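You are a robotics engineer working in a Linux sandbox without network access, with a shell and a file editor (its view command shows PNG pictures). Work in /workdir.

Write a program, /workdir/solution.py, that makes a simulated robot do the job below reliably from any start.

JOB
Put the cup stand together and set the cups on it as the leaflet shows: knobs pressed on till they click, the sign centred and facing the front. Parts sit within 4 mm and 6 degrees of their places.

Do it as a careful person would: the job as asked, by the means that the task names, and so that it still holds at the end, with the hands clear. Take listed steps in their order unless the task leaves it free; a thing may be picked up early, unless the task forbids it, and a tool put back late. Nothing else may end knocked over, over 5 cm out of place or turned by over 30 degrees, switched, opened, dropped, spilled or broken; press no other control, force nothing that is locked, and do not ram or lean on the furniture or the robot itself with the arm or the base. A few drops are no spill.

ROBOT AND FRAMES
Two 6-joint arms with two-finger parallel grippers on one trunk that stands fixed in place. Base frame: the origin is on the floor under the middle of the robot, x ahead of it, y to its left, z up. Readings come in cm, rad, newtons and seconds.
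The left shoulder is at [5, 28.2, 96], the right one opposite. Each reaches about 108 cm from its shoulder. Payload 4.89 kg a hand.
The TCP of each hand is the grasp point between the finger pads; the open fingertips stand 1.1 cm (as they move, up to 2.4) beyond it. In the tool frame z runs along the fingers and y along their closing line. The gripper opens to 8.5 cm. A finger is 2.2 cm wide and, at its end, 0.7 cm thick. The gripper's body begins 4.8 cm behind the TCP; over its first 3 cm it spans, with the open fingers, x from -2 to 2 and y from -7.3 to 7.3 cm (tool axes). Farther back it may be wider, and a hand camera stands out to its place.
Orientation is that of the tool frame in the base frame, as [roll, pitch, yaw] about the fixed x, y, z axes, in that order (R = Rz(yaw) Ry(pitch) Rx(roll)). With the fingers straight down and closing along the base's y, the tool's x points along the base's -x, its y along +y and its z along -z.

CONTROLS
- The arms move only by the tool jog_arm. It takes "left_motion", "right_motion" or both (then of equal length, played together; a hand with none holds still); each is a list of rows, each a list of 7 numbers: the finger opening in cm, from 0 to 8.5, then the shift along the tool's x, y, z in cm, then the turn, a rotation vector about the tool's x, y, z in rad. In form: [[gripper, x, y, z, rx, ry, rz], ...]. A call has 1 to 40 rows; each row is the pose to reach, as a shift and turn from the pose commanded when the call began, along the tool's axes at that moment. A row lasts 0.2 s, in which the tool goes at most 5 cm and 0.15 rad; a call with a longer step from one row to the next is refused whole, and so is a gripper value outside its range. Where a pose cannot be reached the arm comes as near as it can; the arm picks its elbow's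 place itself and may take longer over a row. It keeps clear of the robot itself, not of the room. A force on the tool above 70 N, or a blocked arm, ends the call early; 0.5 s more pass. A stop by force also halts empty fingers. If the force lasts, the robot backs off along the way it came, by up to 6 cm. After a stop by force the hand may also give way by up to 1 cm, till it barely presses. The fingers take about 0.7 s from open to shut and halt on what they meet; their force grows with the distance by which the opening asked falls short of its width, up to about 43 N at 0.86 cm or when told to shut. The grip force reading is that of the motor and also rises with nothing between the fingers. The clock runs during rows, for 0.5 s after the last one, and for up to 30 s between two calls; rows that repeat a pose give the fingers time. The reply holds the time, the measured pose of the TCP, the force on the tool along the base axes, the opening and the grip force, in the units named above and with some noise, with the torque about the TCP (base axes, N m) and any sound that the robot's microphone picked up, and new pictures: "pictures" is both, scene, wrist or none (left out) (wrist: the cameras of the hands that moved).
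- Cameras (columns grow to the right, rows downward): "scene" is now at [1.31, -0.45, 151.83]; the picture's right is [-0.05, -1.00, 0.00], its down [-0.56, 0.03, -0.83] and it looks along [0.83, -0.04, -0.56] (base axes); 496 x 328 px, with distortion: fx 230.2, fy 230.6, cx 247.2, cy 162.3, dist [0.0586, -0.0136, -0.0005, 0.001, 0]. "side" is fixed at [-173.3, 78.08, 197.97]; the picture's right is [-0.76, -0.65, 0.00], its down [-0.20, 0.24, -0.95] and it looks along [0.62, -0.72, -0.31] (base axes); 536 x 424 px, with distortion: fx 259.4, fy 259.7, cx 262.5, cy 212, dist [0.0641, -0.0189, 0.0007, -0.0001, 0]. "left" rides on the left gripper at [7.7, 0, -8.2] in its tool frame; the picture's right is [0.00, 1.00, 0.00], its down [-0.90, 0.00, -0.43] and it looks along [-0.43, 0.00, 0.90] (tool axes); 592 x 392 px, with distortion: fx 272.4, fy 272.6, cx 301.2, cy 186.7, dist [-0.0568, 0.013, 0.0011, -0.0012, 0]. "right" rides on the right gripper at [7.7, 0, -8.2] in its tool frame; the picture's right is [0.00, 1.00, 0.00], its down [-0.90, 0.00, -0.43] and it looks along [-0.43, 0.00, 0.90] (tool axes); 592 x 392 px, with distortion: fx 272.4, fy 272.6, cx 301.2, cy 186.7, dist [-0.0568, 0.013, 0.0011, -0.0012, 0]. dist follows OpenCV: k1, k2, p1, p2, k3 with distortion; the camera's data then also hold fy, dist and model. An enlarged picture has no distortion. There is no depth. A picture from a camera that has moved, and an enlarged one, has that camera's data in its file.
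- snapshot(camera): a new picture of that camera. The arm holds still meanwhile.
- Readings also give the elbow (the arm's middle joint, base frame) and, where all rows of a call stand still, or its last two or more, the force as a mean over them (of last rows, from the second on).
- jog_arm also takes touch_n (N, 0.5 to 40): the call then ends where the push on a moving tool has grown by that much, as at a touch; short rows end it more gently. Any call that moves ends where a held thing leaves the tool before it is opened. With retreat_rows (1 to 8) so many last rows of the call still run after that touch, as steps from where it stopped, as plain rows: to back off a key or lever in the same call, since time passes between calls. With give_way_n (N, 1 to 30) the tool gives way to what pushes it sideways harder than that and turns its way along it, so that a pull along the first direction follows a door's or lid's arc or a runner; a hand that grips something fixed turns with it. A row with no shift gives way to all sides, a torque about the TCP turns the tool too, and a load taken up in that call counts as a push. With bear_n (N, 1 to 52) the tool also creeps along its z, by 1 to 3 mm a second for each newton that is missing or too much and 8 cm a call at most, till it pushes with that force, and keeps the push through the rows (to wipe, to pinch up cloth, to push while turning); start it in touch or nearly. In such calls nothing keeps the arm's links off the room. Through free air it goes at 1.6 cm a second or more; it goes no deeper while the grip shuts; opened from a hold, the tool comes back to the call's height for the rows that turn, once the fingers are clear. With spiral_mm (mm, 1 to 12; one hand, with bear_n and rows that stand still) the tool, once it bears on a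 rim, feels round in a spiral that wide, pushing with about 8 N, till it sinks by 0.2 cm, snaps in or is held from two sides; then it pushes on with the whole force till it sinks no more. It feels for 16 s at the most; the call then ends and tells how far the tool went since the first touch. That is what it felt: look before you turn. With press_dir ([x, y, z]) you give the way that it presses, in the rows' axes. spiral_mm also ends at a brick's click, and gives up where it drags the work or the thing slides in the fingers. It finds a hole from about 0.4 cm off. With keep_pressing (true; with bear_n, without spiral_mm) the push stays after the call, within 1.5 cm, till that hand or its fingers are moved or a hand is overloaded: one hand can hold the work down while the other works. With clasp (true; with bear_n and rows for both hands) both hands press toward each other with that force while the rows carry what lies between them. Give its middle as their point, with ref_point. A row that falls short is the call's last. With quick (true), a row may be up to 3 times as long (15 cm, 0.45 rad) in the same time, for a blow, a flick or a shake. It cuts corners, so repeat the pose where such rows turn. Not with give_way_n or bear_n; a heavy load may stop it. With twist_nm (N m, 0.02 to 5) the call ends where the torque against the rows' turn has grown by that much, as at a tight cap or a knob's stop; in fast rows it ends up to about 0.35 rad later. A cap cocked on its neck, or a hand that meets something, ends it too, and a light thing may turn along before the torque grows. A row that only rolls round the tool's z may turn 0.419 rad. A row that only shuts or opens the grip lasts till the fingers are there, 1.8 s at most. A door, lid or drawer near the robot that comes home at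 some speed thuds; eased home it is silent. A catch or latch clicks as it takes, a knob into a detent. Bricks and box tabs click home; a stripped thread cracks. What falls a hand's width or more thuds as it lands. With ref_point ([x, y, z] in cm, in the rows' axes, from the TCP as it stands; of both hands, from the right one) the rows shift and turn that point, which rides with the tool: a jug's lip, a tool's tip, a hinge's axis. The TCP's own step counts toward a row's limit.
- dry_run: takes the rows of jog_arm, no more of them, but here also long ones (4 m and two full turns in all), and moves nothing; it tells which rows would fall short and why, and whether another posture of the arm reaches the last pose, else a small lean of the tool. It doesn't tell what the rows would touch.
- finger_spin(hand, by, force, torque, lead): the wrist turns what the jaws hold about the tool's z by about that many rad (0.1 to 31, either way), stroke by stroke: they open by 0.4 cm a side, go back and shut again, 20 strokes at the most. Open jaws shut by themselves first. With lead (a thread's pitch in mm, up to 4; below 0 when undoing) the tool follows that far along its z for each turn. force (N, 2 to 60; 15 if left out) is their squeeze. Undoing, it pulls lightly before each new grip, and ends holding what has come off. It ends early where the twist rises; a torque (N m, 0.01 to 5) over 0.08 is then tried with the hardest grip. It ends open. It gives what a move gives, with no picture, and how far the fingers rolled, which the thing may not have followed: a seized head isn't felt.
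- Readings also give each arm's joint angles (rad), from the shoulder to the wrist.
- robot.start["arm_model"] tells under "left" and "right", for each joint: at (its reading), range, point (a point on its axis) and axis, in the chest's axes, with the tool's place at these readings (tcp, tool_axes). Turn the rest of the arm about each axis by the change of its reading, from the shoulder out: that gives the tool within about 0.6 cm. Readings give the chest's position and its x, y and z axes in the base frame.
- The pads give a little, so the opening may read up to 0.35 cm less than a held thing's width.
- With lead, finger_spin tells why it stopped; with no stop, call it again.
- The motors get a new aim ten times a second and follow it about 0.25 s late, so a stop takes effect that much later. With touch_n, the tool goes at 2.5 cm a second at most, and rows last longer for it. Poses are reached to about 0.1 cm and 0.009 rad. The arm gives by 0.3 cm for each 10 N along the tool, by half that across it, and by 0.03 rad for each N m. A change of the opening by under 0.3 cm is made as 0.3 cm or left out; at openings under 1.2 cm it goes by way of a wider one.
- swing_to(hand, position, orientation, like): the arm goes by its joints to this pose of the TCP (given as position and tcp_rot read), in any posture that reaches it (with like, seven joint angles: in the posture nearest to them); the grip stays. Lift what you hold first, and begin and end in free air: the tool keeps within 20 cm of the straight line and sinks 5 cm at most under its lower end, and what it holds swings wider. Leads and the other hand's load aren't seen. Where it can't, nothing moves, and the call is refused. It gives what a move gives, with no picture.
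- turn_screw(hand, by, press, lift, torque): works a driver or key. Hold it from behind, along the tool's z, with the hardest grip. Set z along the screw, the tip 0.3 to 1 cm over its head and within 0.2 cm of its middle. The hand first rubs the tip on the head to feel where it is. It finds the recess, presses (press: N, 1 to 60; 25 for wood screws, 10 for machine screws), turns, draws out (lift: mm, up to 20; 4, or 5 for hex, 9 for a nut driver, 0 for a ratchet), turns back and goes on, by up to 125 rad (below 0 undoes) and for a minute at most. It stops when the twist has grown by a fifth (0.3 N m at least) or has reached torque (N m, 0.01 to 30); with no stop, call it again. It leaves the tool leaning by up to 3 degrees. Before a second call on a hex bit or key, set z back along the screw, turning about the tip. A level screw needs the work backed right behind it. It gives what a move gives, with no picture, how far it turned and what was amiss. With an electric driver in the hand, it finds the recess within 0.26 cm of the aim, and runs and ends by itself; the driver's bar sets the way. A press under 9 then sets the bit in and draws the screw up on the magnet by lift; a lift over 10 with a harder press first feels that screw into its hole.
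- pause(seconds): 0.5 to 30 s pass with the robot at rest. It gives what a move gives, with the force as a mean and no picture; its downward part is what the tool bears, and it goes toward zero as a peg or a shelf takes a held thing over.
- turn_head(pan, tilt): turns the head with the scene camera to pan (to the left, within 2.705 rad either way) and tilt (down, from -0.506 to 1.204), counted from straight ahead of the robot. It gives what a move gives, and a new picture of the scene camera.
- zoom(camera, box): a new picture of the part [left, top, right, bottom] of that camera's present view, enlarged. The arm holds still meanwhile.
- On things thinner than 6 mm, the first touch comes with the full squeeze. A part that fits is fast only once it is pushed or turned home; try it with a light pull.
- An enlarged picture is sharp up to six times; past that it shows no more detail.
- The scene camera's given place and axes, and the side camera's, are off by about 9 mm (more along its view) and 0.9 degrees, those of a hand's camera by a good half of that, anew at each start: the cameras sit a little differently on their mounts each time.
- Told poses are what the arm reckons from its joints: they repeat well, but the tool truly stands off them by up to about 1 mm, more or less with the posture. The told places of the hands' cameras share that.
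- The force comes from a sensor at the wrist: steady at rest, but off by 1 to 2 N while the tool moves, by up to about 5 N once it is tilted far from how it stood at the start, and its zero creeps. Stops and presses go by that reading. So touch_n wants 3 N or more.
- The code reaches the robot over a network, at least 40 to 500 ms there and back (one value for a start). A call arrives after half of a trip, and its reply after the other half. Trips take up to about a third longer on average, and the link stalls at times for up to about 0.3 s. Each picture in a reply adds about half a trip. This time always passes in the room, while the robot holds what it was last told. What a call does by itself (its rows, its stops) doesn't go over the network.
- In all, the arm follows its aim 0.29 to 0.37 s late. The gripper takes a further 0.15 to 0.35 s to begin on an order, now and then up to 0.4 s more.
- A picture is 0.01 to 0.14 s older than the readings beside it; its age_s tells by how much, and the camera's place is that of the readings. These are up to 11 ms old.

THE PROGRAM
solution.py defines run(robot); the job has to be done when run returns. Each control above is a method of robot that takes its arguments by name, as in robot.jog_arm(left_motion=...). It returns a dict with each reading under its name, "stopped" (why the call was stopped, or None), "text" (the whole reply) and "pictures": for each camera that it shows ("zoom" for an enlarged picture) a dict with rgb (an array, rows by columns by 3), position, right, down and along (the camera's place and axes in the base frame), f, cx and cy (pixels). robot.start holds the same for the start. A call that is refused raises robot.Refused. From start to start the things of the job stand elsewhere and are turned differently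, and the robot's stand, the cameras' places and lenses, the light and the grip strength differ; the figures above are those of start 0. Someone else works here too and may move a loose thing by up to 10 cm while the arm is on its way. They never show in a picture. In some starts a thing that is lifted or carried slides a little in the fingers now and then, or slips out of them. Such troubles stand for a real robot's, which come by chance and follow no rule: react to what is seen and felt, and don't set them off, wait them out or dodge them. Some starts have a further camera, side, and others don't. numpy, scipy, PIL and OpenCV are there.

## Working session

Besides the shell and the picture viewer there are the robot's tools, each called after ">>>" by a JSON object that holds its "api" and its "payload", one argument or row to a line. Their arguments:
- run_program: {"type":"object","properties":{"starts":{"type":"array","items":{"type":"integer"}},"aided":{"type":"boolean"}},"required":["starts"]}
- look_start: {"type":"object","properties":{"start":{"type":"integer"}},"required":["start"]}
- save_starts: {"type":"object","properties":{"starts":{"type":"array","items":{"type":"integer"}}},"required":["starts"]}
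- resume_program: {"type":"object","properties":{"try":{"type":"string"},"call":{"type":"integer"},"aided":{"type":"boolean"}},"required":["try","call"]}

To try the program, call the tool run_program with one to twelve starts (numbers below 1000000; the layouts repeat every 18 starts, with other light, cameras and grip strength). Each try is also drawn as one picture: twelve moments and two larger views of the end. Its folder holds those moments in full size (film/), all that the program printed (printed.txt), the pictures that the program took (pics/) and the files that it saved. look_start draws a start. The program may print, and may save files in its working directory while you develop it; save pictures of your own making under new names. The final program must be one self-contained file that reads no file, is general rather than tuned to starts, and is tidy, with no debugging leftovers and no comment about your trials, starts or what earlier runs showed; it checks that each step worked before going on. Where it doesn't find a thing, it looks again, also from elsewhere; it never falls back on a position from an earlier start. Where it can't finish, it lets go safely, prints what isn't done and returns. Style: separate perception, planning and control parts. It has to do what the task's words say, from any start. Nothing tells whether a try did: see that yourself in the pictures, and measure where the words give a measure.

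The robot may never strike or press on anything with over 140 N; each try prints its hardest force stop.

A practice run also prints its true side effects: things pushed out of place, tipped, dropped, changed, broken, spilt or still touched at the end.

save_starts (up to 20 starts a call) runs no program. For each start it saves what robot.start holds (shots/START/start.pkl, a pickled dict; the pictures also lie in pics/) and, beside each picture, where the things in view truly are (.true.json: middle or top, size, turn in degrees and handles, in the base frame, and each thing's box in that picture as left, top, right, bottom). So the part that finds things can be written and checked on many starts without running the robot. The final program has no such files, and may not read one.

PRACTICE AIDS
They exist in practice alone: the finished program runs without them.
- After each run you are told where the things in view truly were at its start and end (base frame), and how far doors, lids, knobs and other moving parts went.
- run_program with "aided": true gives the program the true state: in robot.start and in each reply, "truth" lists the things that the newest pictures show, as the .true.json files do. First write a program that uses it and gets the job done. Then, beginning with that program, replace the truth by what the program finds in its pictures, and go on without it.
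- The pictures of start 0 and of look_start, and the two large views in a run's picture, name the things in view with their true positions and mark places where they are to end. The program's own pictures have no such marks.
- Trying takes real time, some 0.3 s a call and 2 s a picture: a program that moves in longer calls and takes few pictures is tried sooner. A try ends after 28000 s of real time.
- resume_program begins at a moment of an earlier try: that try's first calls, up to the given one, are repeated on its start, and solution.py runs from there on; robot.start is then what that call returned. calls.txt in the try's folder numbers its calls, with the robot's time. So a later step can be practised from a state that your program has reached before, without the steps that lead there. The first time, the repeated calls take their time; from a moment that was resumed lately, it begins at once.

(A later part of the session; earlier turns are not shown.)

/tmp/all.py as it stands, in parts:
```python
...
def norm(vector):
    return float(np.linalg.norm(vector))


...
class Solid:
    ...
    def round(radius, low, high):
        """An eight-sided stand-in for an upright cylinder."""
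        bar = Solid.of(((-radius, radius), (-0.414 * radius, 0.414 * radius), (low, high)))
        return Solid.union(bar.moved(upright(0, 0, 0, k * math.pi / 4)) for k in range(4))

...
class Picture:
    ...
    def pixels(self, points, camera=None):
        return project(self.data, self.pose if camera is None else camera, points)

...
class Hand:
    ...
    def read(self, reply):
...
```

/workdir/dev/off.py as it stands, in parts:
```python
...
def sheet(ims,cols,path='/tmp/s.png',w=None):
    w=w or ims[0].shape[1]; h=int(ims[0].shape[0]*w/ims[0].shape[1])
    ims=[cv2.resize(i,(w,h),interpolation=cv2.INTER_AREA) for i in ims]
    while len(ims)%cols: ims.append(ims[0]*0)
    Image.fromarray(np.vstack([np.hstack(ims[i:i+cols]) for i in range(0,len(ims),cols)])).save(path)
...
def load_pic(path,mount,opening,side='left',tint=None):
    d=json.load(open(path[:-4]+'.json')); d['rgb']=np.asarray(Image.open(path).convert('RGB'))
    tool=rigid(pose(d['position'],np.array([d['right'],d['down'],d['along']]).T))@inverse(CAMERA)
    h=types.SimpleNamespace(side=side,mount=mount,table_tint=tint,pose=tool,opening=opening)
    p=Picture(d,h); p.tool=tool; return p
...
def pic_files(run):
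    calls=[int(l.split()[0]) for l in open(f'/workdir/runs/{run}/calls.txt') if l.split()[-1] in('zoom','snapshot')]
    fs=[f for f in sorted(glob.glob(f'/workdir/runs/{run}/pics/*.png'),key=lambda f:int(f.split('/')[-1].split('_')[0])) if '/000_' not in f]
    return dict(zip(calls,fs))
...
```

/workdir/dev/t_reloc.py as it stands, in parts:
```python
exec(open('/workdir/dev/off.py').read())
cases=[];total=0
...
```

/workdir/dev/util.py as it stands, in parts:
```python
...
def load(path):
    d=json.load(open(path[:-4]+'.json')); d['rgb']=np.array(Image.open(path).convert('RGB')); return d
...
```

>>> {"api": "run_program", "payload": {
  "starts": [237,238,239,240,241,242,243,244,245,246,247,248],
  "aided": false
}}

```text
start 237: the program ran to its end; ended at 1759 s after 684 calls; force stops 0; side effects: none; picture: runs/030_start237/film.png
truly, at the start (base frame, cm): cup stand base middle [90.0, 3.7, 74.0], turned -89.0 degrees; stepped side middle [86.2, -17.0, 80.6], turned -93.0 degrees; sign post middle [73.2, -16.3, 83.0], turned -93.0 degrees; stepped side middle [85.9, -22.6, 80.6], turned -93.0 degrees; sign post middle [72.9, -21.9, 83.0], turned -93.0 degrees; stand shelf middle [80.0, 22.4, 73.6], turned -3.0 degrees; green sipping cup middle [72.6, -30.8, 74.6], turned 175.0 degrees; green sipping cup middle [84.9, -38.8, 74.6], turned 177.0 degrees; stand shelf middle [77.0, 32.2, 73.6], turned 5.0 degrees; white sipping cup middle [80.5, -31.2, 74.6], turned -92.0 degrees; white sipping cup middle [103.7, -38.1, 74.6], turned 158.0 degrees; stand shelf middle [83.9, 41.3, 73.6], turned -179.0 degrees; red sipping cup middle [95.0, -32.0, 74.6], turned -153.0 degrees; red sipping cup middle [76.6, -39.4, 74.6], turned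 161.0 degrees; cup sign middle [64.8, -30.0, 76.3], turned -88.0 degrees; black knob middle [73.0, 1.6, 74.0], turned -79.0 degrees
truly, at the end (base frame, cm): cup stand base middle [78.6, 2.2, 74.0], turned -88.0 degrees; stepped side middle [76.8, 12.2, 80.3], turned -88.0 degrees; sign post middle [88.0, 12.5, 82.9], turned -88.0 degrees; stepped side middle [77.3, -7.8, 80.3], turned -88.0 degrees; sign post middle [88.5, -7.5, 82.9], turned 92.0 degrees; stand shelf middle [71.1, 1.9, 77.8], turned -89.0 degrees; green sipping cup middle [71.1, -2.0, 79.6], turned 173.0 degrees; green sipping cup middle [71.0, 6.0, 79.6], turned -172.0 degrees; stand shelf middle [77.1, 2.2, 81.3], turned -88.0 degrees; white sipping cup middle [77.0, 6.2, 83.1], turned -89.0 degrees; white sipping cup middle [77.2, -1.8, 83.1], turned -155.0 degrees; stand shelf middle [83.0, 2.3, 84.8], turned 91.0 degrees; red sipping cup middle [83.1, -1.6, 86.6], turned 177.0 degrees; red sipping cup middle [82.9, 6.3, 86.6], turned -159.0 degrees; cup sign middle [88.2, 2.4, 92.9], turned -88.0 degrees; black knob middle [71.3, -8.0, 79.4], turned -66.0 degrees

start 238: the program ran to its end; ended at 1668 s after 647 calls; force stops 0; side effects: none; picture: runs/030_start238/film.png
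truly, at the start (base frame, cm): cup stand base middle [87.7, -2.7, 74.0], turned -82.0 degrees; stepped side middle [87.3, -22.4, 80.6], turned -90.0 degrees; sign post middle [74.3, -22.4, 83.0], turned -90.0 degrees; stepped side middle [87.3, -28.0, 80.6], turned -90.0 degrees; sign post middle [74.3, -28.0, 83.0], turned -90.0 degrees; stand shelf middle [78.4, 18.3, 73.6], turned 1.0 degrees; green sipping cup middle [74.5, -36.1, 74.6], turned 171.0 degrees; green sipping cup middle [82.3, -44.7, 74.6], turned 136.0 degrees; stand shelf middle [87.5, 30.4, 73.6], turned 11.0 degrees; white sipping cup middle [84.0, -35.5, 74.6], turned 179.0 degrees; white sipping cup middle [101.6, -42.6, 74.6], turned -164.0 degrees; stand shelf middle [75.3, 40.1, 73.6], turned 0.0 degrees; red sipping cup middle [92.8, -36.4, 74.6], turned -159.0 degrees; red sipping cup middle [73.8, -44.7, 74.6], turned -179.0 degrees; cup sign middle [66.3, -33.5, 76.3], turned -83.0 degrees; black knob middle [70.2, 8.1, 74.0], turned -72.0 degrees
truly, at the end (base frame, cm): cup stand base middle [78.6, -2.7, 74.0], turned -86.0 degrees; stepped side middle [76.5, 7.2, 80.3], turned -86.0 degrees; sign post middle [87.6, 8.0, 82.9], turned 94.0 degrees; stepped side middle [77.8, -12.8, 80.3], turned -86.0 degrees; sign post middle [88.9, -12.0, 82.9], turned -86.0 degrees; stand shelf middle [77.1, -2.8, 81.3], turned -86.0 degrees; green sipping cup middle [71.4, -7.1, 79.6], turned 175.0 degrees; green sipping cup middle [70.8, 0.8, 79.6], turned 153.0 degrees; stand shelf middle [83.1, -2.4, 84.8], turned -86.0 degrees; white sipping cup middle [76.9, 1.2, 83.1], turned -135.0 degrees; white sipping cup middle [77.4, -6.8, 83.1], turned -115.0 degrees; stand shelf middle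 [71.1, -3.2, 77.8], turned -86.0 degrees; red sipping cup middle [83.2, -6.3, 86.6], turned -145.0 degrees; red sipping cup middle [82.7, 1.7, 86.6], turned -159.0 degrees; cup sign middle [88.3, -2.1, 92.9], turned -86.0 degrees; black knob middle [76.5, 7.2, 82.9], turned -57.0 degrees

start 239: the program ran to its end; ended at 1670 s after 686 calls; force stops 0; side effects: none; picture: runs/030_start239/film.png
truly, at the start (base frame, cm): cup stand base middle [94.4, -12.6, 74.0], turned -91.0 degrees; stepped side middle [91.8, -32.1, 80.6], turned -93.0 degrees; sign post middle [78.8, -31.5, 83.0], turned -93.0 degrees; stepped side middle [91.6, -37.7, 80.6], turned -93.0 degrees; sign post middle [78.6, -37.1, 83.0], turned -93.0 degrees; stand shelf middle [82.0, 6.9, 73.6], turned -180.0 degrees; green sipping cup middle [80.9, -46.3, 74.6], turned 179.0 degrees; green sipping cup middle [87.5, -55.1, 74.6], turned 174.0 degrees; stand shelf middle [82.7, 15.5, 73.6], turned -4.0 degrees; white sipping cup middle [87.9, -46.8, 74.6], turned -172.0 degrees; white sipping cup middle [98.5, -54.5, 74.6], turned -54.0 degrees; stand shelf middle [86.0, 27.5, 73.6], turned 13.0 degrees; red sipping cup middle [96.3, -47.0, 74.6], turned -179.0 degrees; red sipping cup middle [78.9, -53.5, 74.6], turned -170.0 degrees; cup sign middle [69.8, -44.7, 76.3], turned -95.0 degrees; black knob middle [72.6, 0.9, 74.0], turned -83.0 degrees
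truly, at the end (base frame, cm): cup stand base middle [81.8, -12.4, 74.0], turned -90.0 degrees; stepped side middle [80.2, -2.5, 80.3], turned -90.0 degrees; sign post middle [91.6, -22.4, 82.9], turned -90.0 degrees; stepped side middle [80.3, -22.4, 80.3], turned -90.0 degrees; sign post middle [91.4, -2.3, 82.9], turned 90.0 degrees; stand shelf middle [80.3, -12.4, 81.3], turned -90.0 degrees; green sipping cup middle [74.2, -8.5, 79.6], turned -173.0 degrees; green sipping cup middle [74.3, -16.4, 79.6], turned -176.0 degrees; stand shelf middle [86.3, -12.4, 84.8], turned 90.0 degrees; white sipping cup middle [80.2, -8.4, 83.1], turned -172.0 degrees; white sipping cup middle [80.4, -16.4, 83.1], turned -42.0 degrees; stand shelf middle [74.3, -12.5, 77.8], turned 90.0 degrees; red sipping cup middle [86.3, -8.4, 86.6], turned -159.0 degrees; red sipping cup middle [86.3, -16.3, 86.6], turned 177.0 degrees; cup sign middle [91.5, -12.4, 92.9], turned -90.0 degrees; black knob middle [74.3, -22.4, 79.4], turned -100.0 degrees

start 240: the program ran to its end; ended at 1351 s after 562 calls; force stops 0; side effects: none; picture: runs/030_start240/film.png
truly, at the start (base frame, cm): cup stand base middle [87.4, -3.2, 74.0], turned -98.0 degrees; stepped side middle [87.3, -22.4, 80.6], turned -90.0 degrees; sign post middle [74.3, -22.4, 83.0], turned -90.0 degrees; stepped side middle [87.3, -28.0, 80.6], turned -90.0 degrees; sign post middle [74.3, -28.0, 83.0], turned -90.0 degrees; stand shelf middle [80.4, 17.6, 73.6], turned -3.0 degrees; green sipping cup middle [75.3, -36.1, 74.6], turned 171.0 degrees; green sipping cup middle [83.4, -44.1, 74.6], turned 173.0 degrees; stand shelf middle [80.7, 29.2, 73.6], turned 0.0 degrees; white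 sipping cup middle [82.6, -36.0, 74.6], turned -173.0 degrees; white sipping cup middle [102.3, -41.2, 74.6], turned 35.0 degrees; stand shelf middle [75.8, 39.3, 73.6], turned -6.0 degrees; red sipping cup middle [93.1, -35.6, 74.6], turned -178.0 degrees; red sipping cup middle [74.8, -46.6, 74.6], turned 177.0 degrees; cup sign middle [67.0, -33.9, 76.3], turned -93.0 degrees; black knob middle [70.3, 9.2, 74.0], turned -54.0 degrees
truly, at the end (base frame, cm): cup stand base middle [79.8, -3.2, 74.0], turned -91.0 degrees; stepped side middle [78.5, 6.8, 80.3], turned -91.0 degrees; sign post middle [89.6, 6.7, 82.9], turned 89.0 degrees; stepped side middle [78.2, -13.2, 80.3], turned -91.0 degrees; sign post middle [89.4, -13.4, 82.9], turned 89.0 degrees; stand shelf middle [78.4, -3.3, 81.3], turned -91.0 degrees; green sipping cup middle [72.3, -7.1, 79.6], turned 170.0 degrees; green sipping cup middle [72.5, 0.9, 79.6], turned -171.0 degrees; stand shelf middle [84.4, -3.3, 84.8], turned -91.0 degrees; white sipping cup middle [78.5, 0.8, 83.1], turned -141.0 degrees; white sipping cup middle [78.3, -7.2, 83.1], turned 65.0 degrees; stand shelf middle [72.4, -3.1, 77.8], turned -91.0 degrees; red sipping cup middle [84.3, -7.3, 86.6], turned -180.0 degrees; red sipping cup middle [84.4, 0.8, 86.6], turned -167.0 degrees; cup sign middle [89.5, -3.4, 92.9], turned -91.0 degrees; black knob middle [78.2, -13.2, 82.9], turned -153.0 degrees

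start 241: the program ran to its end; ended at 1713 s after 630 calls; force stops 0; side effects: none; picture: runs/030_start241/film.png
truly, at the start (base frame, cm): cup stand base middle [88.0, -6.5, 74.0], turned -91.0 degrees; stepped side middle [96.3, -27.2, 80.6], turned -96.0 degrees; sign post middle [83.4, -25.9, 83.0], turned -96.0 degrees; stepped side middle [95.8, -32.8, 80.6], turned -96.0 degrees; sign post middle [82.8, -31.4, 83.0], turned -96.0 degrees; stand shelf middle [84.8, 12.0, 73.6], turned 0.0 degrees; green sipping cup middle [81.3, -41.1, 74.6], turned -179.0 degrees; green sipping cup middle [87.9, -48.8, 74.6], turned 158.0 degrees; stand shelf middle [86.5, 21.5, 73.6], turned -176.0 degrees; white sipping cup middle [88.3, -40.5, 74.6], turned -180.0 degrees; white sipping cup middle [103.2, -48.8, 74.6], turned 17.0 degrees; stand shelf middle [79.4, 32.5, 73.6], turned 6.0 degrees; red sipping cup middle [103.1, -40.7, 74.6], turned 169.0 degrees; red sipping cup middle [79.9, -48.4, 74.6], turned 178.0 degrees; cup sign middle [72.0, -36.0, 76.3], turned -91.0 degrees; black knob middle [68.5, 7.2, 74.0], turned -109.0 degrees
truly, at the end (base frame, cm): cup stand base middle [80.6, -7.9, 74.0], turned -90.0 degrees; stepped side middle [79.1, -17.9, 80.3], turned -90.0 degrees; sign post middle [90.3, -17.9, 82.9], turned -90.0 degrees; stepped side middle [79.1, 2.1, 80.3], turned -90.0 degrees; sign post middle [90.3, 2.1, 82.9], turned 90.0 degrees; stand shelf middle [79.1, -7.9, 81.3], turned -90.0 degrees; green sipping cup middle [73.1, -4.0, 79.6], turned -173.0 degrees; green sipping cup middle [73.2, -11.9, 79.6], turned 169.0 degrees; stand shelf middle [73.1, -7.9, 77.8], turned 90.0 degrees; white sipping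 cup middle [79.1, -3.8, 83.1], turned -137.0 degrees; white sipping cup middle [79.1, -11.8, 83.1], turned 18.0 degrees; stand shelf middle [85.2, -7.9, 84.8], turned -90.0 degrees; red sipping cup middle [85.2, -11.9, 86.6], turned -177.0 degrees; red sipping cup middle [85.1, -3.8, 86.6], turned 151.0 degrees; cup sign middle [90.3, -7.8, 92.9], turned -90.0 degrees; black knob middle [79.1, -17.9, 82.9], turned 175.0 degrees

start 242: the program ran to its end; ended at 1593 s after 554 calls; force stops 0; side effects: none; picture: runs/030_start242/film.png
truly, at the start (base frame, cm): cup stand base middle [86.9, -1.3, 74.0], turned -88.0 degrees; stepped side middle [86.5, -20.8, 80.6], turned -89.0 degrees; sign post middle [73.5, -21.0, 83.0], turned -89.0 degrees; stepped side middle [86.6, -26.4, 80.6], turned -89.0 degrees; sign post middle [73.6, -26.6, 83.0], turned -89.0 degrees; stand shelf middle [79.8, 17.5, 73.6], turned 1.0 degrees; green sipping cup middle [75.5, -34.6, 74.6], turned 161.0 degrees; green sipping cup middle [82.4, -44.0, 74.6], turned -161.0 degrees; stand shelf middle [79.8, 25.7, 73.6], turned 0.0 degrees; white sipping cup middle [84.7, -37.0, 74.6], turned -180.0 degrees; white sipping cup middle [98.3, -44.8, 74.6], turned 126.0 degrees; stand shelf middle [78.1, 36.0, 73.6], turned -180.0 degrees; red sipping cup middle [95.7, -36.5, 74.6], turned -176.0 degrees; red sipping cup middle [74.8, -45.7, 74.6], turned 174.0 degrees; cup sign middle [65.4, -33.1, 76.3], turned -82.0 degrees; black knob middle [71.1, 6.7, 74.0], turned -119.0 degrees
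truly, at the end (base frame, cm): cup stand base middle [80.3, -2.8, 74.0], turned -86.0 degrees; stepped side middle [78.2, 7.0, 80.3], turned -86.0 degrees; sign post middle [89.4, 7.8, 82.9], turned -86.0 degrees; stepped side middle [79.4, -12.9, 80.3], turned -87.0 degrees; sign post middle [90.6, -12.2, 82.9], turned -87.0 degrees; stand shelf middle [78.9, -2.9, 81.3], turned -87.0 degrees; green sipping cup middle [73.1, -7.3, 79.6], turned 164.0 degrees; green sipping cup middle [72.6, 0.7, 79.6], turned -145.0 degrees; stand shelf middle [84.8, -2.6, 84.8], turned -87.0 degrees; white sipping cup middle [78.6, 1.0, 83.1], turned 148.0 degrees; white sipping cup middle [79.1, -6.9, 83.1], turned 146.0 degrees; stand shelf middle [72.8, -3.3, 77.8], turned 93.0 degrees; red sipping cup middle [85.1, -6.5, 86.6], turned -158.0 degrees; red sipping cup middle [84.6, 1.4, 86.6], turned -167.0 degrees; cup sign middle [90.0, -2.1, 92.9], turned -86.0 degrees; black knob middle [78.2, 7.0, 82.9], turned -105.0 degrees

start 243: the program ran to its end; ended at 1724 s after 636 calls; force stops 0; side effects: none; picture: runs/030_start243/film.png
truly, at the start (base frame, cm): cup stand base middle [87.9, -2.0, 74.0], turned -5.0 degrees; stepped side middle [86.8, -23.0, 80.6], turned -92.0 degrees; sign post middle [73.8, -22.6, 83.0], turned -92.0 degrees; stepped side middle [86.6, -28.6, 80.6], turned -92.0 degrees; sign post middle [73.6, -28.2, 83.0], turned -92.0 degrees; stand shelf middle [86.3, 17.8, 73.6], turned 180.0 degrees; green sipping cup middle [70.8, -36.8, 74.6], turned -178.0 degrees; green sipping cup middle [83.1, -42.4, 74.6], turned -168.0 degrees; stand shelf middle [80.5, 26.0, 73.6], turned 4.0 degrees; white sipping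 cup middle [83.3, -35.5, 74.6], turned 180.0 degrees; white sipping cup middle [100.1, -44.8, 74.6], turned -160.0 degrees; stand shelf middle [76.8, 38.6, 73.6], turned 9.0 degrees; red sipping cup middle [93.9, -37.6, 74.6], turned 178.0 degrees; red sipping cup middle [72.5, -46.6, 74.6], turned 179.0 degrees; cup sign middle [63.8, -33.6, 76.3], turned -93.0 degrees; black knob middle [63.6, 14.7, 74.0], turned -47.0 degrees
truly, at the end (base frame, cm): cup stand base middle [83.9, -3.3, 74.0], turned -11.0 degrees; stepped side middle [93.4, -6.7, 80.3], turned -11.0 degrees; sign post middle [95.6, 4.3, 82.9], turned -11.0 degrees; stepped side middle [73.8, -2.9, 80.3], turned -11.0 degrees; sign post middle [75.9, 8.1, 82.9], turned 169.0 degrees; stand shelf middle [83.6, -4.8, 81.3], turned 169.0 degrees; green sipping cup middle [86.4, -11.5, 79.6], turned -100.0 degrees; green sipping cup middle [78.5, -10.0, 79.6], turned -78.0 degrees; stand shelf middle [84.7, 1.0, 84.8], turned -11.0 degrees; white sipping cup middle [79.7, -4.1, 83.1], turned -39.0 degrees; white sipping cup middle [87.5, -5.7, 83.1], turned -81.0 degrees; stand shelf middle [82.5, -10.7, 77.8], turned -11.0 degrees; red sipping cup middle [88.6, 0.3, 86.6], turned -121.0 degrees; red sipping cup middle [80.8, 1.7, 86.6], turned -81.0 degrees; cup sign middle [85.5, 6.3, 93.0], turned -11.0 degrees; black knob middle [74.9, 3.0, 86.4], turned -34.0 degrees

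start 244: the program ran to its end; ended at 1805 s after 646 calls; force stops 0; side effects: none; picture: runs/030_start244/film.png
truly, at the start (base frame, cm): cup stand base middle [90.5, -7.8, 74.0], turned -98.0 degrees; stepped side middle [92.3, -27.4, 80.6], turned -90.0 degrees; sign post middle [79.3, -27.4, 83.0], turned -90.0 degrees; stepped side middle [92.3, -33.0, 80.6], turned -90.0 degrees; sign post middle [79.3, -33.0, 83.0], turned -90.0 degrees; stand shelf middle [84.4, 12.4, 73.6], turned 3.0 degrees; green sipping cup middle [77.6, -39.9, 74.6], turned -171.0 degrees; green sipping cup middle [89.0, -50.6, 74.6], turned 158.0 degrees; stand shelf middle [85.2, 23.2, 73.6], turned -1.0 degrees; white sipping cup middle [87.9, -41.5, 74.6], turned -171.0 degrees; white sipping cup middle [106.4, -44.0, 74.6], turned 172.0 degrees; stand shelf middle [80.9, 31.5, 73.6], turned 5.0 degrees; red sipping cup middle [97.3, -42.1, 74.6], turned 160.0 degrees; red sipping cup middle [81.6, -51.1, 74.6], turned -176.0 degrees; cup sign middle [69.4, -37.2, 76.3], turned -85.0 degrees; black knob middle [68.7, -5.4, 74.0], turned -121.0 degrees
truly, at the end (base frame, cm): cup stand base middle [79.9, -7.7, 74.0], turned -90.0 degrees; stepped side middle [78.4, 2.2, 80.3], turned -90.0 degrees; sign post middle [89.5, 2.3, 82.9], turned 90.0 degrees; stepped side middle [78.4, -17.8, 80.3], turned -90.0 degrees; sign post middle [89.6, -17.8, 82.9], turned 90.0 degrees; stand shelf middle [72.4, -7.8, 77.8], turned -90.0 degrees; green sipping cup middle [72.5, -11.9, 79.6], turned -110.0 degrees; green sipping cup middle [72.4, -3.8, 79.6], turned 170.0 degrees; stand shelf middle [78.4, -7.8, 81.3], turned -90.0 degrees; white sipping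 cup middle [78.4, -3.7, 83.1], turned -156.0 degrees; white sipping cup middle [78.4, -11.7, 83.1], turned 172.0 degrees; stand shelf middle [84.4, -7.7, 84.8], turned 90.0 degrees; red sipping cup middle [84.4, -11.7, 86.6], turned 177.0 degrees; red sipping cup middle [84.4, -3.8, 86.6], turned -159.0 degrees; cup sign middle [89.6, -7.7, 92.9], turned -90.0 degrees; black knob middle [84.4, 2.2, 86.4], turned 162.0 degrees

start 245: the program ran to its end; ended at 1271 s after 520 calls; force stops 0; side effects: none; picture: runs/030_start245/film.png
truly, at the start (base frame, cm): cup stand base middle [83.4, -1.7, 74.0], turned -94.0 degrees; stepped side middle [85.8, -21.4, 80.6], turned -89.0 degrees; sign post middle [72.8, -21.6, 83.0], turned -89.0 degrees; stepped side middle [85.9, -27.0, 80.6], turned -89.0 degrees; sign post middle [72.9, -27.2, 83.0], turned -89.0 degrees; stand shelf middle [79.3, 18.1, 73.6], turned -1.0 degrees; green sipping cup middle [73.6, -34.4, 74.6], turned -169.0 degrees; green sipping cup middle [83.6, -43.5, 74.6], turned -74.0 degrees; stand shelf middle [77.5, 26.1, 73.6], turned 3.0 degrees; white sipping cup middle [81.1, -35.0, 74.6], turned -172.0 degrees; white sipping cup middle [101.3, -32.9, 74.6], turned -157.0 degrees; stand shelf middle [87.0, 38.8, 73.6], turned -8.0 degrees; red sipping cup middle [92.8, -35.8, 74.6], turned 151.0 degrees; red sipping cup middle [73.6, -44.4, 74.6], turned 50.0 degrees; cup sign middle [65.0, -35.2, 76.3], turned -95.0 degrees; black knob middle [64.2, 11.0, 74.0], turned -95.0 degrees
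truly, at the end (base frame, cm): cup stand base middle [81.7, -1.6, 74.0], turned -93.0 degrees; stepped side middle [80.7, 8.5, 80.3], turned -93.0 degrees; sign post middle [91.9, 7.9, 82.9], turned -93.0 degrees; stepped side middle [79.7, -11.6, 80.3], turned -93.0 degrees; sign post middle [90.9, -12.0, 82.9], turned 87.0 degrees; stand shelf middle [74.2, -1.2, 77.8], turned -93.0 degrees; green sipping cup middle [74.0, -5.3, 79.6], turned -127.0 degrees; green sipping cup middle [74.5, 2.8, 79.6], turned -60.0 degrees; stand shelf middle [86.2, -1.8, 84.8], turned -93.0 degrees; white sipping cup middle [80.4, 2.5, 83.1], turned -177.0 degrees; white sipping cup middle [80.1, -5.6, 83.1], turned -145.0 degrees; stand shelf middle [80.3, -1.5, 81.3], turned -93.0 degrees; red sipping cup middle [86.3, 2.2, 86.6], turned -179.0 degrees; red sipping cup middle [85.9, -5.8, 86.6], turned 34.0 degrees; cup sign middle [91.4, -2.1, 92.9], turned -93.0 degrees; black knob middle [80.7, 8.5, 82.9], turned -79.0 degrees

start 246: the program ran to its end; ended at 1506 s after 554 calls; force stops 0; side effects: none; picture: runs/030_start246/film.png
truly, at the start (base frame, cm): cup stand base middle [86.0, -12.8, 74.0], turned -84.0 degrees; stepped side middle [87.3, -32.4, 80.6], turned -90.0 degrees; sign post middle [74.3, -32.4, 83.0], turned -90.0 degrees; stepped side middle [87.3, -38.0, 80.6], turned -90.0 degrees; sign post middle [74.3, -38.0, 83.0], turned -90.0 degrees; stand shelf middle [79.8, 7.0, 73.6], turned 0.0 degrees; green sipping cup middle [74.3, -44.9, 74.6], turned 174.0 degrees; green sipping cup middle [84.6, -55.9, 74.6], turned -172.0 degrees; stand shelf middle [78.3, 15.9, 73.6], turned -2.0 degrees; white sipping cup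 middle [83.1, -47.9, 74.6], turned -179.0 degrees; white sipping cup middle [96.6, -55.5, 74.6], turned -154.0 degrees; stand shelf middle [82.2, 28.4, 73.6], turned 1.0 degrees; red sipping cup middle [97.6, -45.8, 74.6], turned -175.0 degrees; red sipping cup middle [75.8, -54.0, 74.6], turned -180.0 degrees; cup sign middle [66.3, -43.0, 76.3], turned -97.0 degrees; black knob middle [66.9, -0.9, 74.0], turned 31.0 degrees
truly, at the end (base frame, cm): cup stand base middle [81.2, -12.7, 74.0], turned -90.0 degrees; stepped side middle [79.6, -2.7, 80.3], turned -89.0 degrees; sign post middle [90.8, -2.5, 82.9], turned 91.0 degrees; stepped side middle [79.8, -22.6, 80.3], turned -89.0 degrees; sign post middle [91.0, -22.6, 82.9], turned -89.0 degrees; stand shelf middle [79.7, -12.6, 81.3], turned 91.0 degrees; green sipping cup middle [73.8, -16.7, 79.6], turned -129.0 degrees; green sipping cup middle [73.7, -8.7, 79.6], turned -146.0 degrees; stand shelf middle [85.8, -12.6, 84.8], turned 90.0 degrees; white sipping cup middle [79.7, -8.6, 83.1], turned -149.0 degrees; white sipping cup middle [79.8, -16.6, 83.1], turned -137.0 degrees; stand shelf middle [73.7, -12.8, 77.8], turned -90.0 degrees; red sipping cup middle [85.7, -16.6, 86.6], turned -174.0 degrees; red sipping cup middle [85.7, -8.6, 86.6], turned -161.0 degrees; cup sign middle [90.9, -12.6, 92.9], turned -89.0 degrees; black knob middle [85.8, -22.6, 86.4], turned 33.0 degrees

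start 247: the program ran to its end; ended at 1674 s after 644 calls; force stops 0; side effects: none; picture: runs/030_start247/film.png
truly, at the start (base frame, cm): cup stand base middle [89.9, -0.2, 74.0], turned -4.0 degrees; stepped side middle [92.3, -22.1, 80.6], turned -89.0 degrees; sign post middle [79.3, -22.2, 83.0], turned -89.0 degrees; stepped side middle [92.4, -27.7, 80.6], turned -89.0 degrees; sign post middle [79.4, -27.8, 83.0], turned -89.0 degrees; stand shelf middle [86.4, 20.8, 73.6], turned -1.0 degrees; green sipping cup middle [80.3, -35.8, 74.6], turned -156.0 degrees; green sipping cup middle [89.0, -43.4, 74.6], turned -111.0 degrees; stand shelf middle [80.7, 28.7, 73.6], turned 0.0 degrees; white sipping cup middle [89.6, -36.1, 74.6], turned -177.0 degrees; white sipping cup middle [108.7, -38.6, 74.6], turned 157.0 degrees; stand shelf middle [81.2, 39.9, 73.6], turned -4.0 degrees; red sipping cup middle [97.0, -36.3, 74.6], turned -157.0 degrees; red sipping cup middle [78.6, -46.2, 74.6], turned 172.0 degrees; cup sign middle [70.9, -35.7, 76.3], turned -93.0 degrees; black knob middle [72.5, 15.0, 74.0], turned -77.0 degrees
truly, at the end (base frame, cm): cup stand base middle [80.9, -1.6, 74.0], turned -4.0 degrees; stepped side middle [90.8, -3.8, 80.3], turned -4.0 degrees; sign post middle [91.5, 7.3, 82.9], turned 176.0 degrees; stepped side middle [70.8, -2.4, 80.3], turned -4.0 degrees; sign post middle [71.6, 8.8, 82.9], turned 176.0 degrees; stand shelf middle [80.3, -9.1, 77.8], turned -4.0 degrees; green sipping cup middle [76.3, -8.9, 79.6], turned -67.0 degrees; green sipping cup middle [84.3, -9.5, 79.6], turned -8.0 degrees; stand shelf middle [80.8, -3.1, 81.3], turned -4.0 degrees; white sipping cup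 middle [76.7, -2.8, 83.1], turned -126.0 degrees; white sipping cup middle [84.7, -3.4, 83.1], turned -134.0 degrees; stand shelf middle [81.2, 2.8, 84.8], turned -4.0 degrees; red sipping cup middle [85.1, 2.5, 86.6], turned -101.0 degrees; red sipping cup middle [77.2, 3.1, 86.6], turned -85.0 degrees; cup sign middle [81.5, 8.1, 92.9], turned -4.0 degrees; black knob middle [91.2, 2.2, 86.4], turned -96.0 degrees

start 248: the program ran to its end; ended at 1705 s after 708 calls; force stops 0; side effects: none; picture: runs/030_start248/film.png
truly, at the start (base frame, cm): cup stand base middle [94.7, 2.1, 74.0], turned -86.0 degrees; stepped side middle [93.8, -17.2, 80.6], turned -93.0 degrees; sign post middle [80.8, -16.6, 83.0], turned -93.0 degrees; stepped side middle [93.5, -22.8, 80.6], turned -93.0 degrees; sign post middle [80.5, -22.2, 83.0], turned -93.0 degrees; stand shelf middle [83.1, 21.9, 73.6], turned -3.0 degrees; green sipping cup middle [77.1, -29.8, 74.6], turned 177.0 degrees; green sipping cup middle [86.5, -39.2, 74.6], turned 163.0 degrees; stand shelf middle [85.2, 31.6, 73.6], turned 1.0 degrees; white sipping cup middle [88.6, -31.4, 74.6], turned 179.0 degrees; white sipping cup middle [97.1, -40.4, 74.6], turned -166.0 degrees; stand shelf middle [92.5, 42.3, 73.6], turned -13.0 degrees; red sipping cup middle [97.5, -30.6, 74.6], turned -171.0 degrees; red sipping cup middle [77.6, -39.5, 74.6], turned 161.0 degrees; cup sign middle [70.6, -30.9, 76.3], turned -88.0 degrees; black knob middle [79.1, 6.0, 74.0], turned -90.0 degrees
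truly, at the end (base frame, cm): cup stand base middle [81.4, 2.2, 74.0], turned -92.0 degrees; stepped side middle [80.2, 12.2, 80.3], turned -92.0 degrees; sign post middle [91.5, 11.9, 82.9], turned -92.0 degrees; stepped side middle [79.6, -7.8, 80.3], turned -92.0 degrees; sign post middle [90.8, -8.1, 82.9], turned 88.0 degrees; stand shelf middle [79.9, 2.2, 81.3], turned -92.0 degrees; green sipping cup middle [73.9, 6.3, 79.6], turned 178.0 degrees; green sipping cup middle [73.9, -1.7, 79.6], turned 162.0 degrees; stand shelf middle [73.9, 2.3, 77.8], turned -92.0 degrees; white sipping cup middle [80.1, 6.2, 83.1], turned 158.0 degrees; white sipping cup middle [79.8, -1.8, 83.1], turned -159.0 degrees; stand shelf middle [85.9, 2.0, 84.8], turned -91.0 degrees; red sipping cup middle [85.8, -2.0, 86.6], turned 142.0 degrees; red sipping cup middle [85.9, 6.0, 86.6], turned -170.0 degrees; cup sign middle [91.2, 1.9, 92.9], turned -92.0 degrees; black knob middle [80.2, 12.2, 82.9], turned -24.0 degrees
```

```bash
cd /workdir/runs && ls 030_start237 030_start237/film | head -40; head -12 030_start237/calls.txt | cut -c1-200; echo; for d in 030_*; do echo "$d printed:[$(cat $d/printed.txt | tr '\n' ' ')] cols: $(awk '{print NF}' $d/calls.txt | sort -n | uniq -c | tr '\n' ' ')"; done; grep -il "left the tool\|snap" -r 030_start237 --include=*.txt --include=*.json | head
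```

```text
030_start237:
calls.txt
film
film.png
pics
printed.txt
solution.py

030_start237/film:
00_0s.png
01_46s.png
02_137s.png
03_207s.png
04_290s.png
05_406s.png
06_624s.png
07_867s.png
08_1135s.png
09_1328s.png
10_1549s.png
11_1759s.png
1 1.8 s jog_arm
2 4.3 s jog_arm
3 4.6 s snapshot
4 7.7 s jog_arm
5 8.0 s snapshot
6 11.4 s jog_arm
7 12.9 s jog_arm
8 16.1 s jog_arm
9 16.3 s snapshot
10 19.4 s jog_arm
11 19.7 s snapshot
12 22.8 s jog_arm

030_start237 printed:[] cols:     684 4 
030_start238 printed:[] cols:     647 4 
030_start239 printed:[] cols:     686 4 
030_start240 printed:[] cols:     562 4 
030_start241 printed:[] cols:     630 4 
030_start242 printed:[] cols:     554 4 
030_start243 printed:[] cols:     636 4 
030_start244 printed:[] cols:     646 4 
030_start245 printed:[] cols:     520 4 
030_start246 printed:[] cols:     554 4 
030_start247 printed:[] cols:     644 4 
030_start248 printed:[] cols:     708 4 
030_start237/calls.txt
```

```bash
cd /workdir/dev && cat > /tmp/g.py <<'EOF'
exec(open('/workdir/dev/off.py').read())
base={237:(78.6,2.2),238:(78.6,-2.7),239:(81.8,-12.4),240:(79.8,-3.2),241:(80.6,-7.9),242:(80.3,-2.8),243:(83.9,-3.3),244:(79.9,-7.7),245:(81.7,-1.6),246:(81.2,-12.7),247:(80.9,-1.6),248:(81.4,2.2)}
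ims=[]
for k,(x,y) in base.items():
    run=f'030_start{k}'; F=pic_files(run); looks=[]
    for c,f in F.items():
        d=json.load(open(f[:-4]+'.json'))
        if d['position'][2]>117 and d['position'][1]>25 and 'zoom' not in f and abs(d['right'][1])>.99 and d['position'][0]<56: looks.append(c)
    print(k,'survey-type looks at calls',looks,'of',max(F))
    best=None
    for c in list(F)[-4:]:
        p=load_pic(F[c],np.eye(4),8.5); u=p.pixels(np.array([[x,y,83.]]))[0]
        s=norm(u-(296,120))
        if best is None or s<best[0]: best=s,p,u
    _,p,u=best; im=(255*np.clip(p.rgb*(110/p.rgb.mean())/255,0,1)**.8).astype(np.uint8)
    im=cv2.getRectSubPix(im,(260,240),tuple(map(float,u)))[::-1,::-1]
    im=cv2.resize(im,None,fx=1.6,fy=1.6,interpolation=cv2.INTER_CUBIC); cv2.putText(im,str(k),(5,22),0,.8,(0,255,255),2); ims.append(im)
sheet(ims,4)
EOF
python /tmp/g.py
```

```text
237 survey-type looks at calls [3, 172, 392, 676] of 683
238 survey-type looks at calls [3, 176, 639] of 646
239 survey-type looks at calls [3, 67, 206, 678] of 685
240 survey-type looks at calls [3, 554] of 561
241 survey-type looks at calls [3, 40, 622] of 629
242 survey-type looks at calls [3, 546] of 553
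243 survey-type looks at calls [3, 156, 628] of 635
244 survey-type looks at calls [3, 101, 638] of 645
245 survey-type looks at calls [3, 512] of 519
246 survey-type looks at calls [3, 454, 546] of 553
247 survey-type looks at calls [3, 61, 636] of 643
248 survey-type looks at calls [3, 700] of 707
```

View /tmp/s.png

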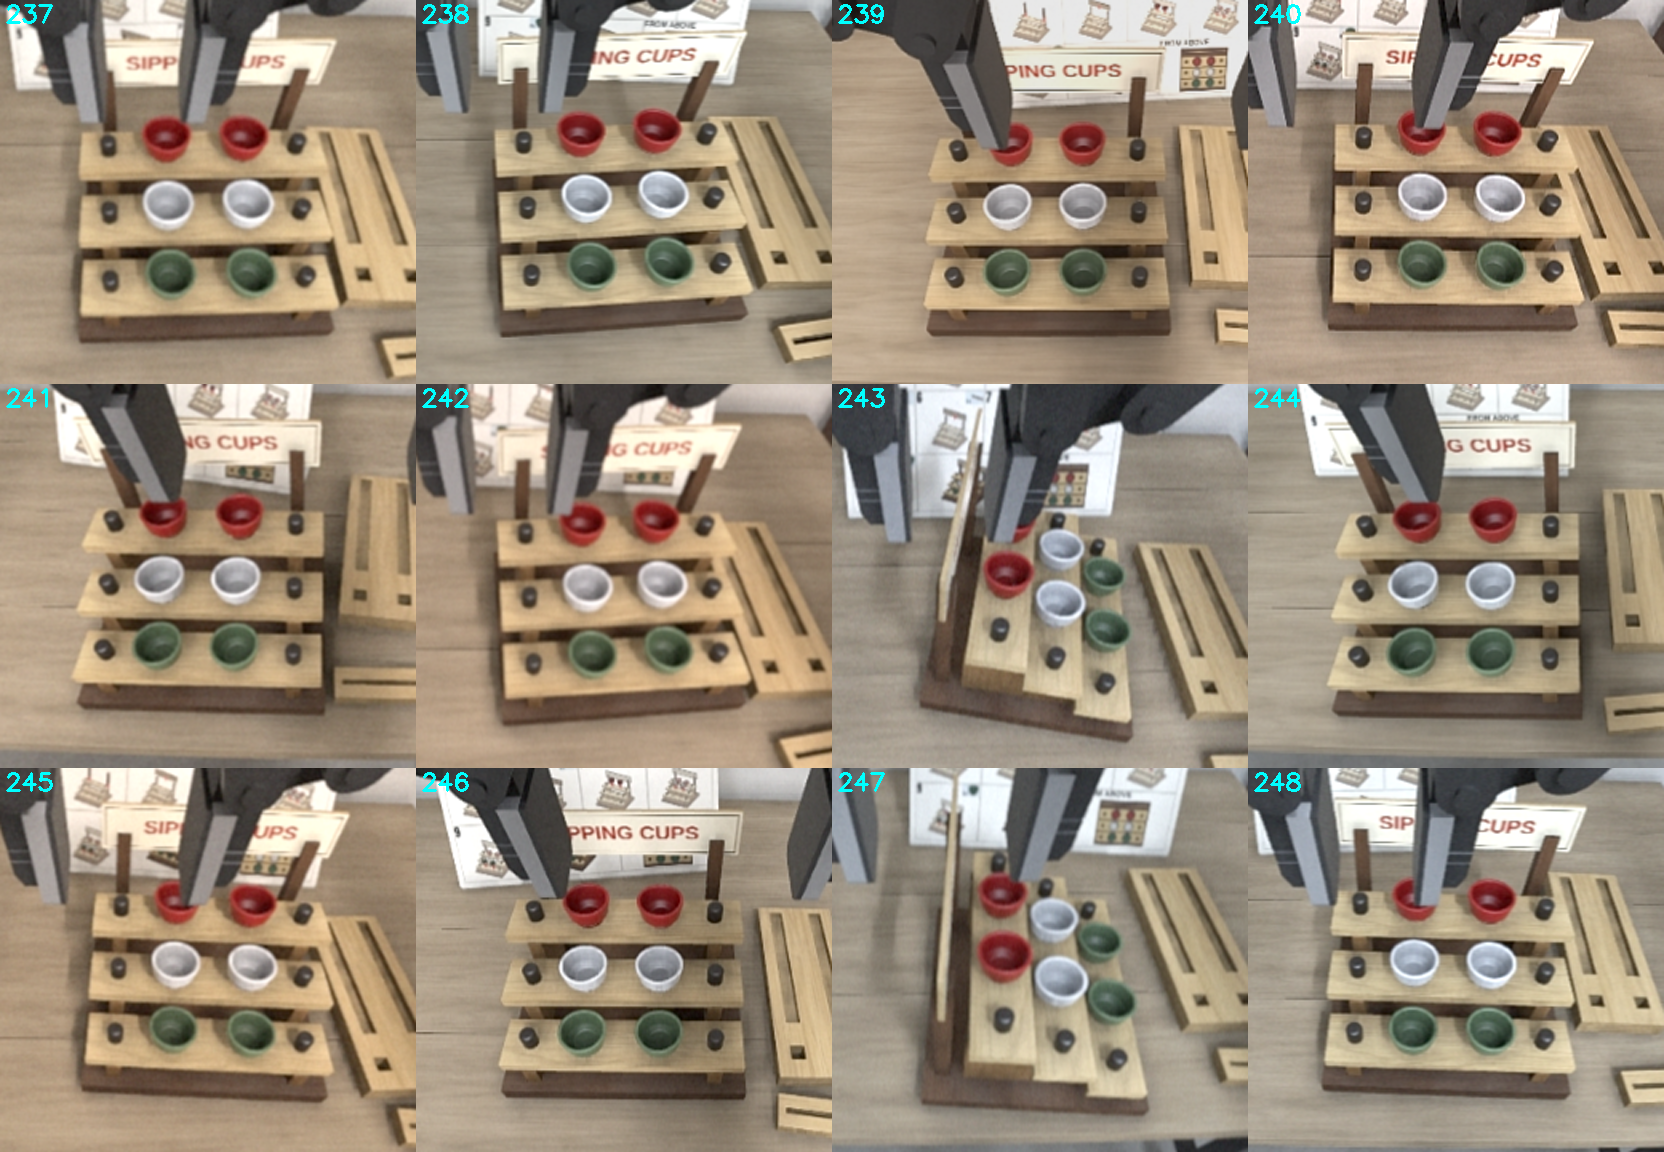

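```bash
cd /workdir/dev && cat > /tmp/h.py <<'EOF'
exec(open('/workdir/dev/off.py').read())
cases=[(237,172),(237,392),(238,176),(239,67),(239,206),(241,40),(243,156),(244,101),(246,454),(247,61)]
part=int(sys.argv[1]); ims=[]
for k,call in cases[5*part:5*part+5]:
    run=f'030_start{k}'; F=pic_files(run); C=list(F); i=C.index(call)
    print(k,call,[(c,'z' if 'zoom' in F[c] else 's',np.round(json.load(open(F[c][:-4]+'.json'))['position']).astype(int).tolist()) for c in C[i-3:i]+C[i+4:i+8]])
    for c in (C[i-2],C[i-1],C[i+1],C[i+4]):
        rgb=np.asarray(Image.open(F[c]).convert('RGB')).astype(np.float32)
        im=np.ascontiguousarray((255*np.clip(rgb*(110/rgb.mean())/255,0,1)**.8).astype(np.uint8)[::-1,::-1]); im=cv2.resize(im,(480,318),interpolation=cv2.INTER_AREA)
        cv2.putText(im,f'{k} #{c}',(5,312),0,.7,(0,255,255),2); ims.append(im)
sheet(ims,4,f'/tmp/s{part}.png')
EOF
python /tmp/h.py 0; python /tmp/h.py 1
```

```text
237 172 [(165, 'z', [66, 12, 104]), (167, 'z', [73, 0, 106]), (169, 'z', [65, 22, 104]), (181, 'z', [41, -30, 101]), (185, 'z', [73, 12, 96]), (191, 's', [73, 12, 94]), (194, 's', [74, 12, 94])]
237 392 [(373, 'z', [56, -8, 88]), (380, 'z', [63, 12, 91]), (390, 'z', [57, 20, 88]), (402, 'z', [53, 24, 102]), (404, 'z', [61, 36, 102]), (406, 'z', [57, 10, 101]), (409, 'z', [42, -30, 101])]
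238 176 [(169, 'z', [66, 8, 104]), (171, 'z', [73, -5, 106]), (173, 'z', [67, 19, 104]), (185, 'z', [43, -33, 101]), (189, 'z', [73, 7, 96]), (195, 's', [73, 7, 93]), (213, 'z', [66, 7, 104])]
239 67 [(50, 'z', [63, 33, 88]), (52, 'z', [65, -11, 89]), (59, 'z', [68, 30, 85]), (77, 'z', [62, 31, 102]), (79, 'z', [70, 44, 102]), (81, 'z', [66, 17, 101]), (84, 'z', [47, -45, 101])]
239 206 [(199, 'z', [69, -2, 104]), (201, 'z', [77, -14, 106]), (203, 'z', [73, 11, 104]), (215, 'z', [47, -45, 101]), (217, 'z', [75, -2, 95]), (223, 's', [75, -2, 92]), (238, 'z', [69, -2, 104])]
241 40 [(31, 'z', [62, -23, 101]), (34, 'z', [49, -36, 101]), (38, 'z', [64, 3, 88]), (50, 'z', [60, 2, 102]), (52, 'z', [69, 15, 102]), (54, 'z', [64, -12, 101]), (57, 'z', [49, -36, 101])]
243 156 [(93, 's', [73, -9, 91]), (139, 'z', [62, -2, 104]), (142, 'z', [80, -23, 92]), (165, 'z', [79, -8, 105]), (167, 'z', [86, -20, 107]), (169, 'z', [80, 4, 105]), (171, 'z', [80, -10, 102])]
244 101 [(82, 'z', [64, -28, 87]), (86, 'z', [63, 0, 88]), (93, 'z', [76, 30, 85]), (111, 'z', [65, 37, 102]), (113, 'z', [73, 50, 102]), (115, 'z', [69, 23, 101]), (118, 'z', [46, -37, 101])]
246 454 [(431, 'z', [72, -9, 95]), (448, 'z', [68, -9, 108]), (451, 'z', [88, -54, 88]), (463, 'z', [85, -47, 105]), (465, 'z', [88, -61, 106]), (467, 'z', [90, -32, 105]), (470, 'z', [90, -46, 87])]
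247 61 [(44, 'z', [63, -17, 85]), (50, 'z', [63, -17, 88]), (54, 'z', [63, 9, 88]), (70, 'z', [58, -2, 102]), (72, 'z', [67, -14, 102]), (74, 'z', [63, 12, 101]), (76, 'z', [48, -36, 101])]
```

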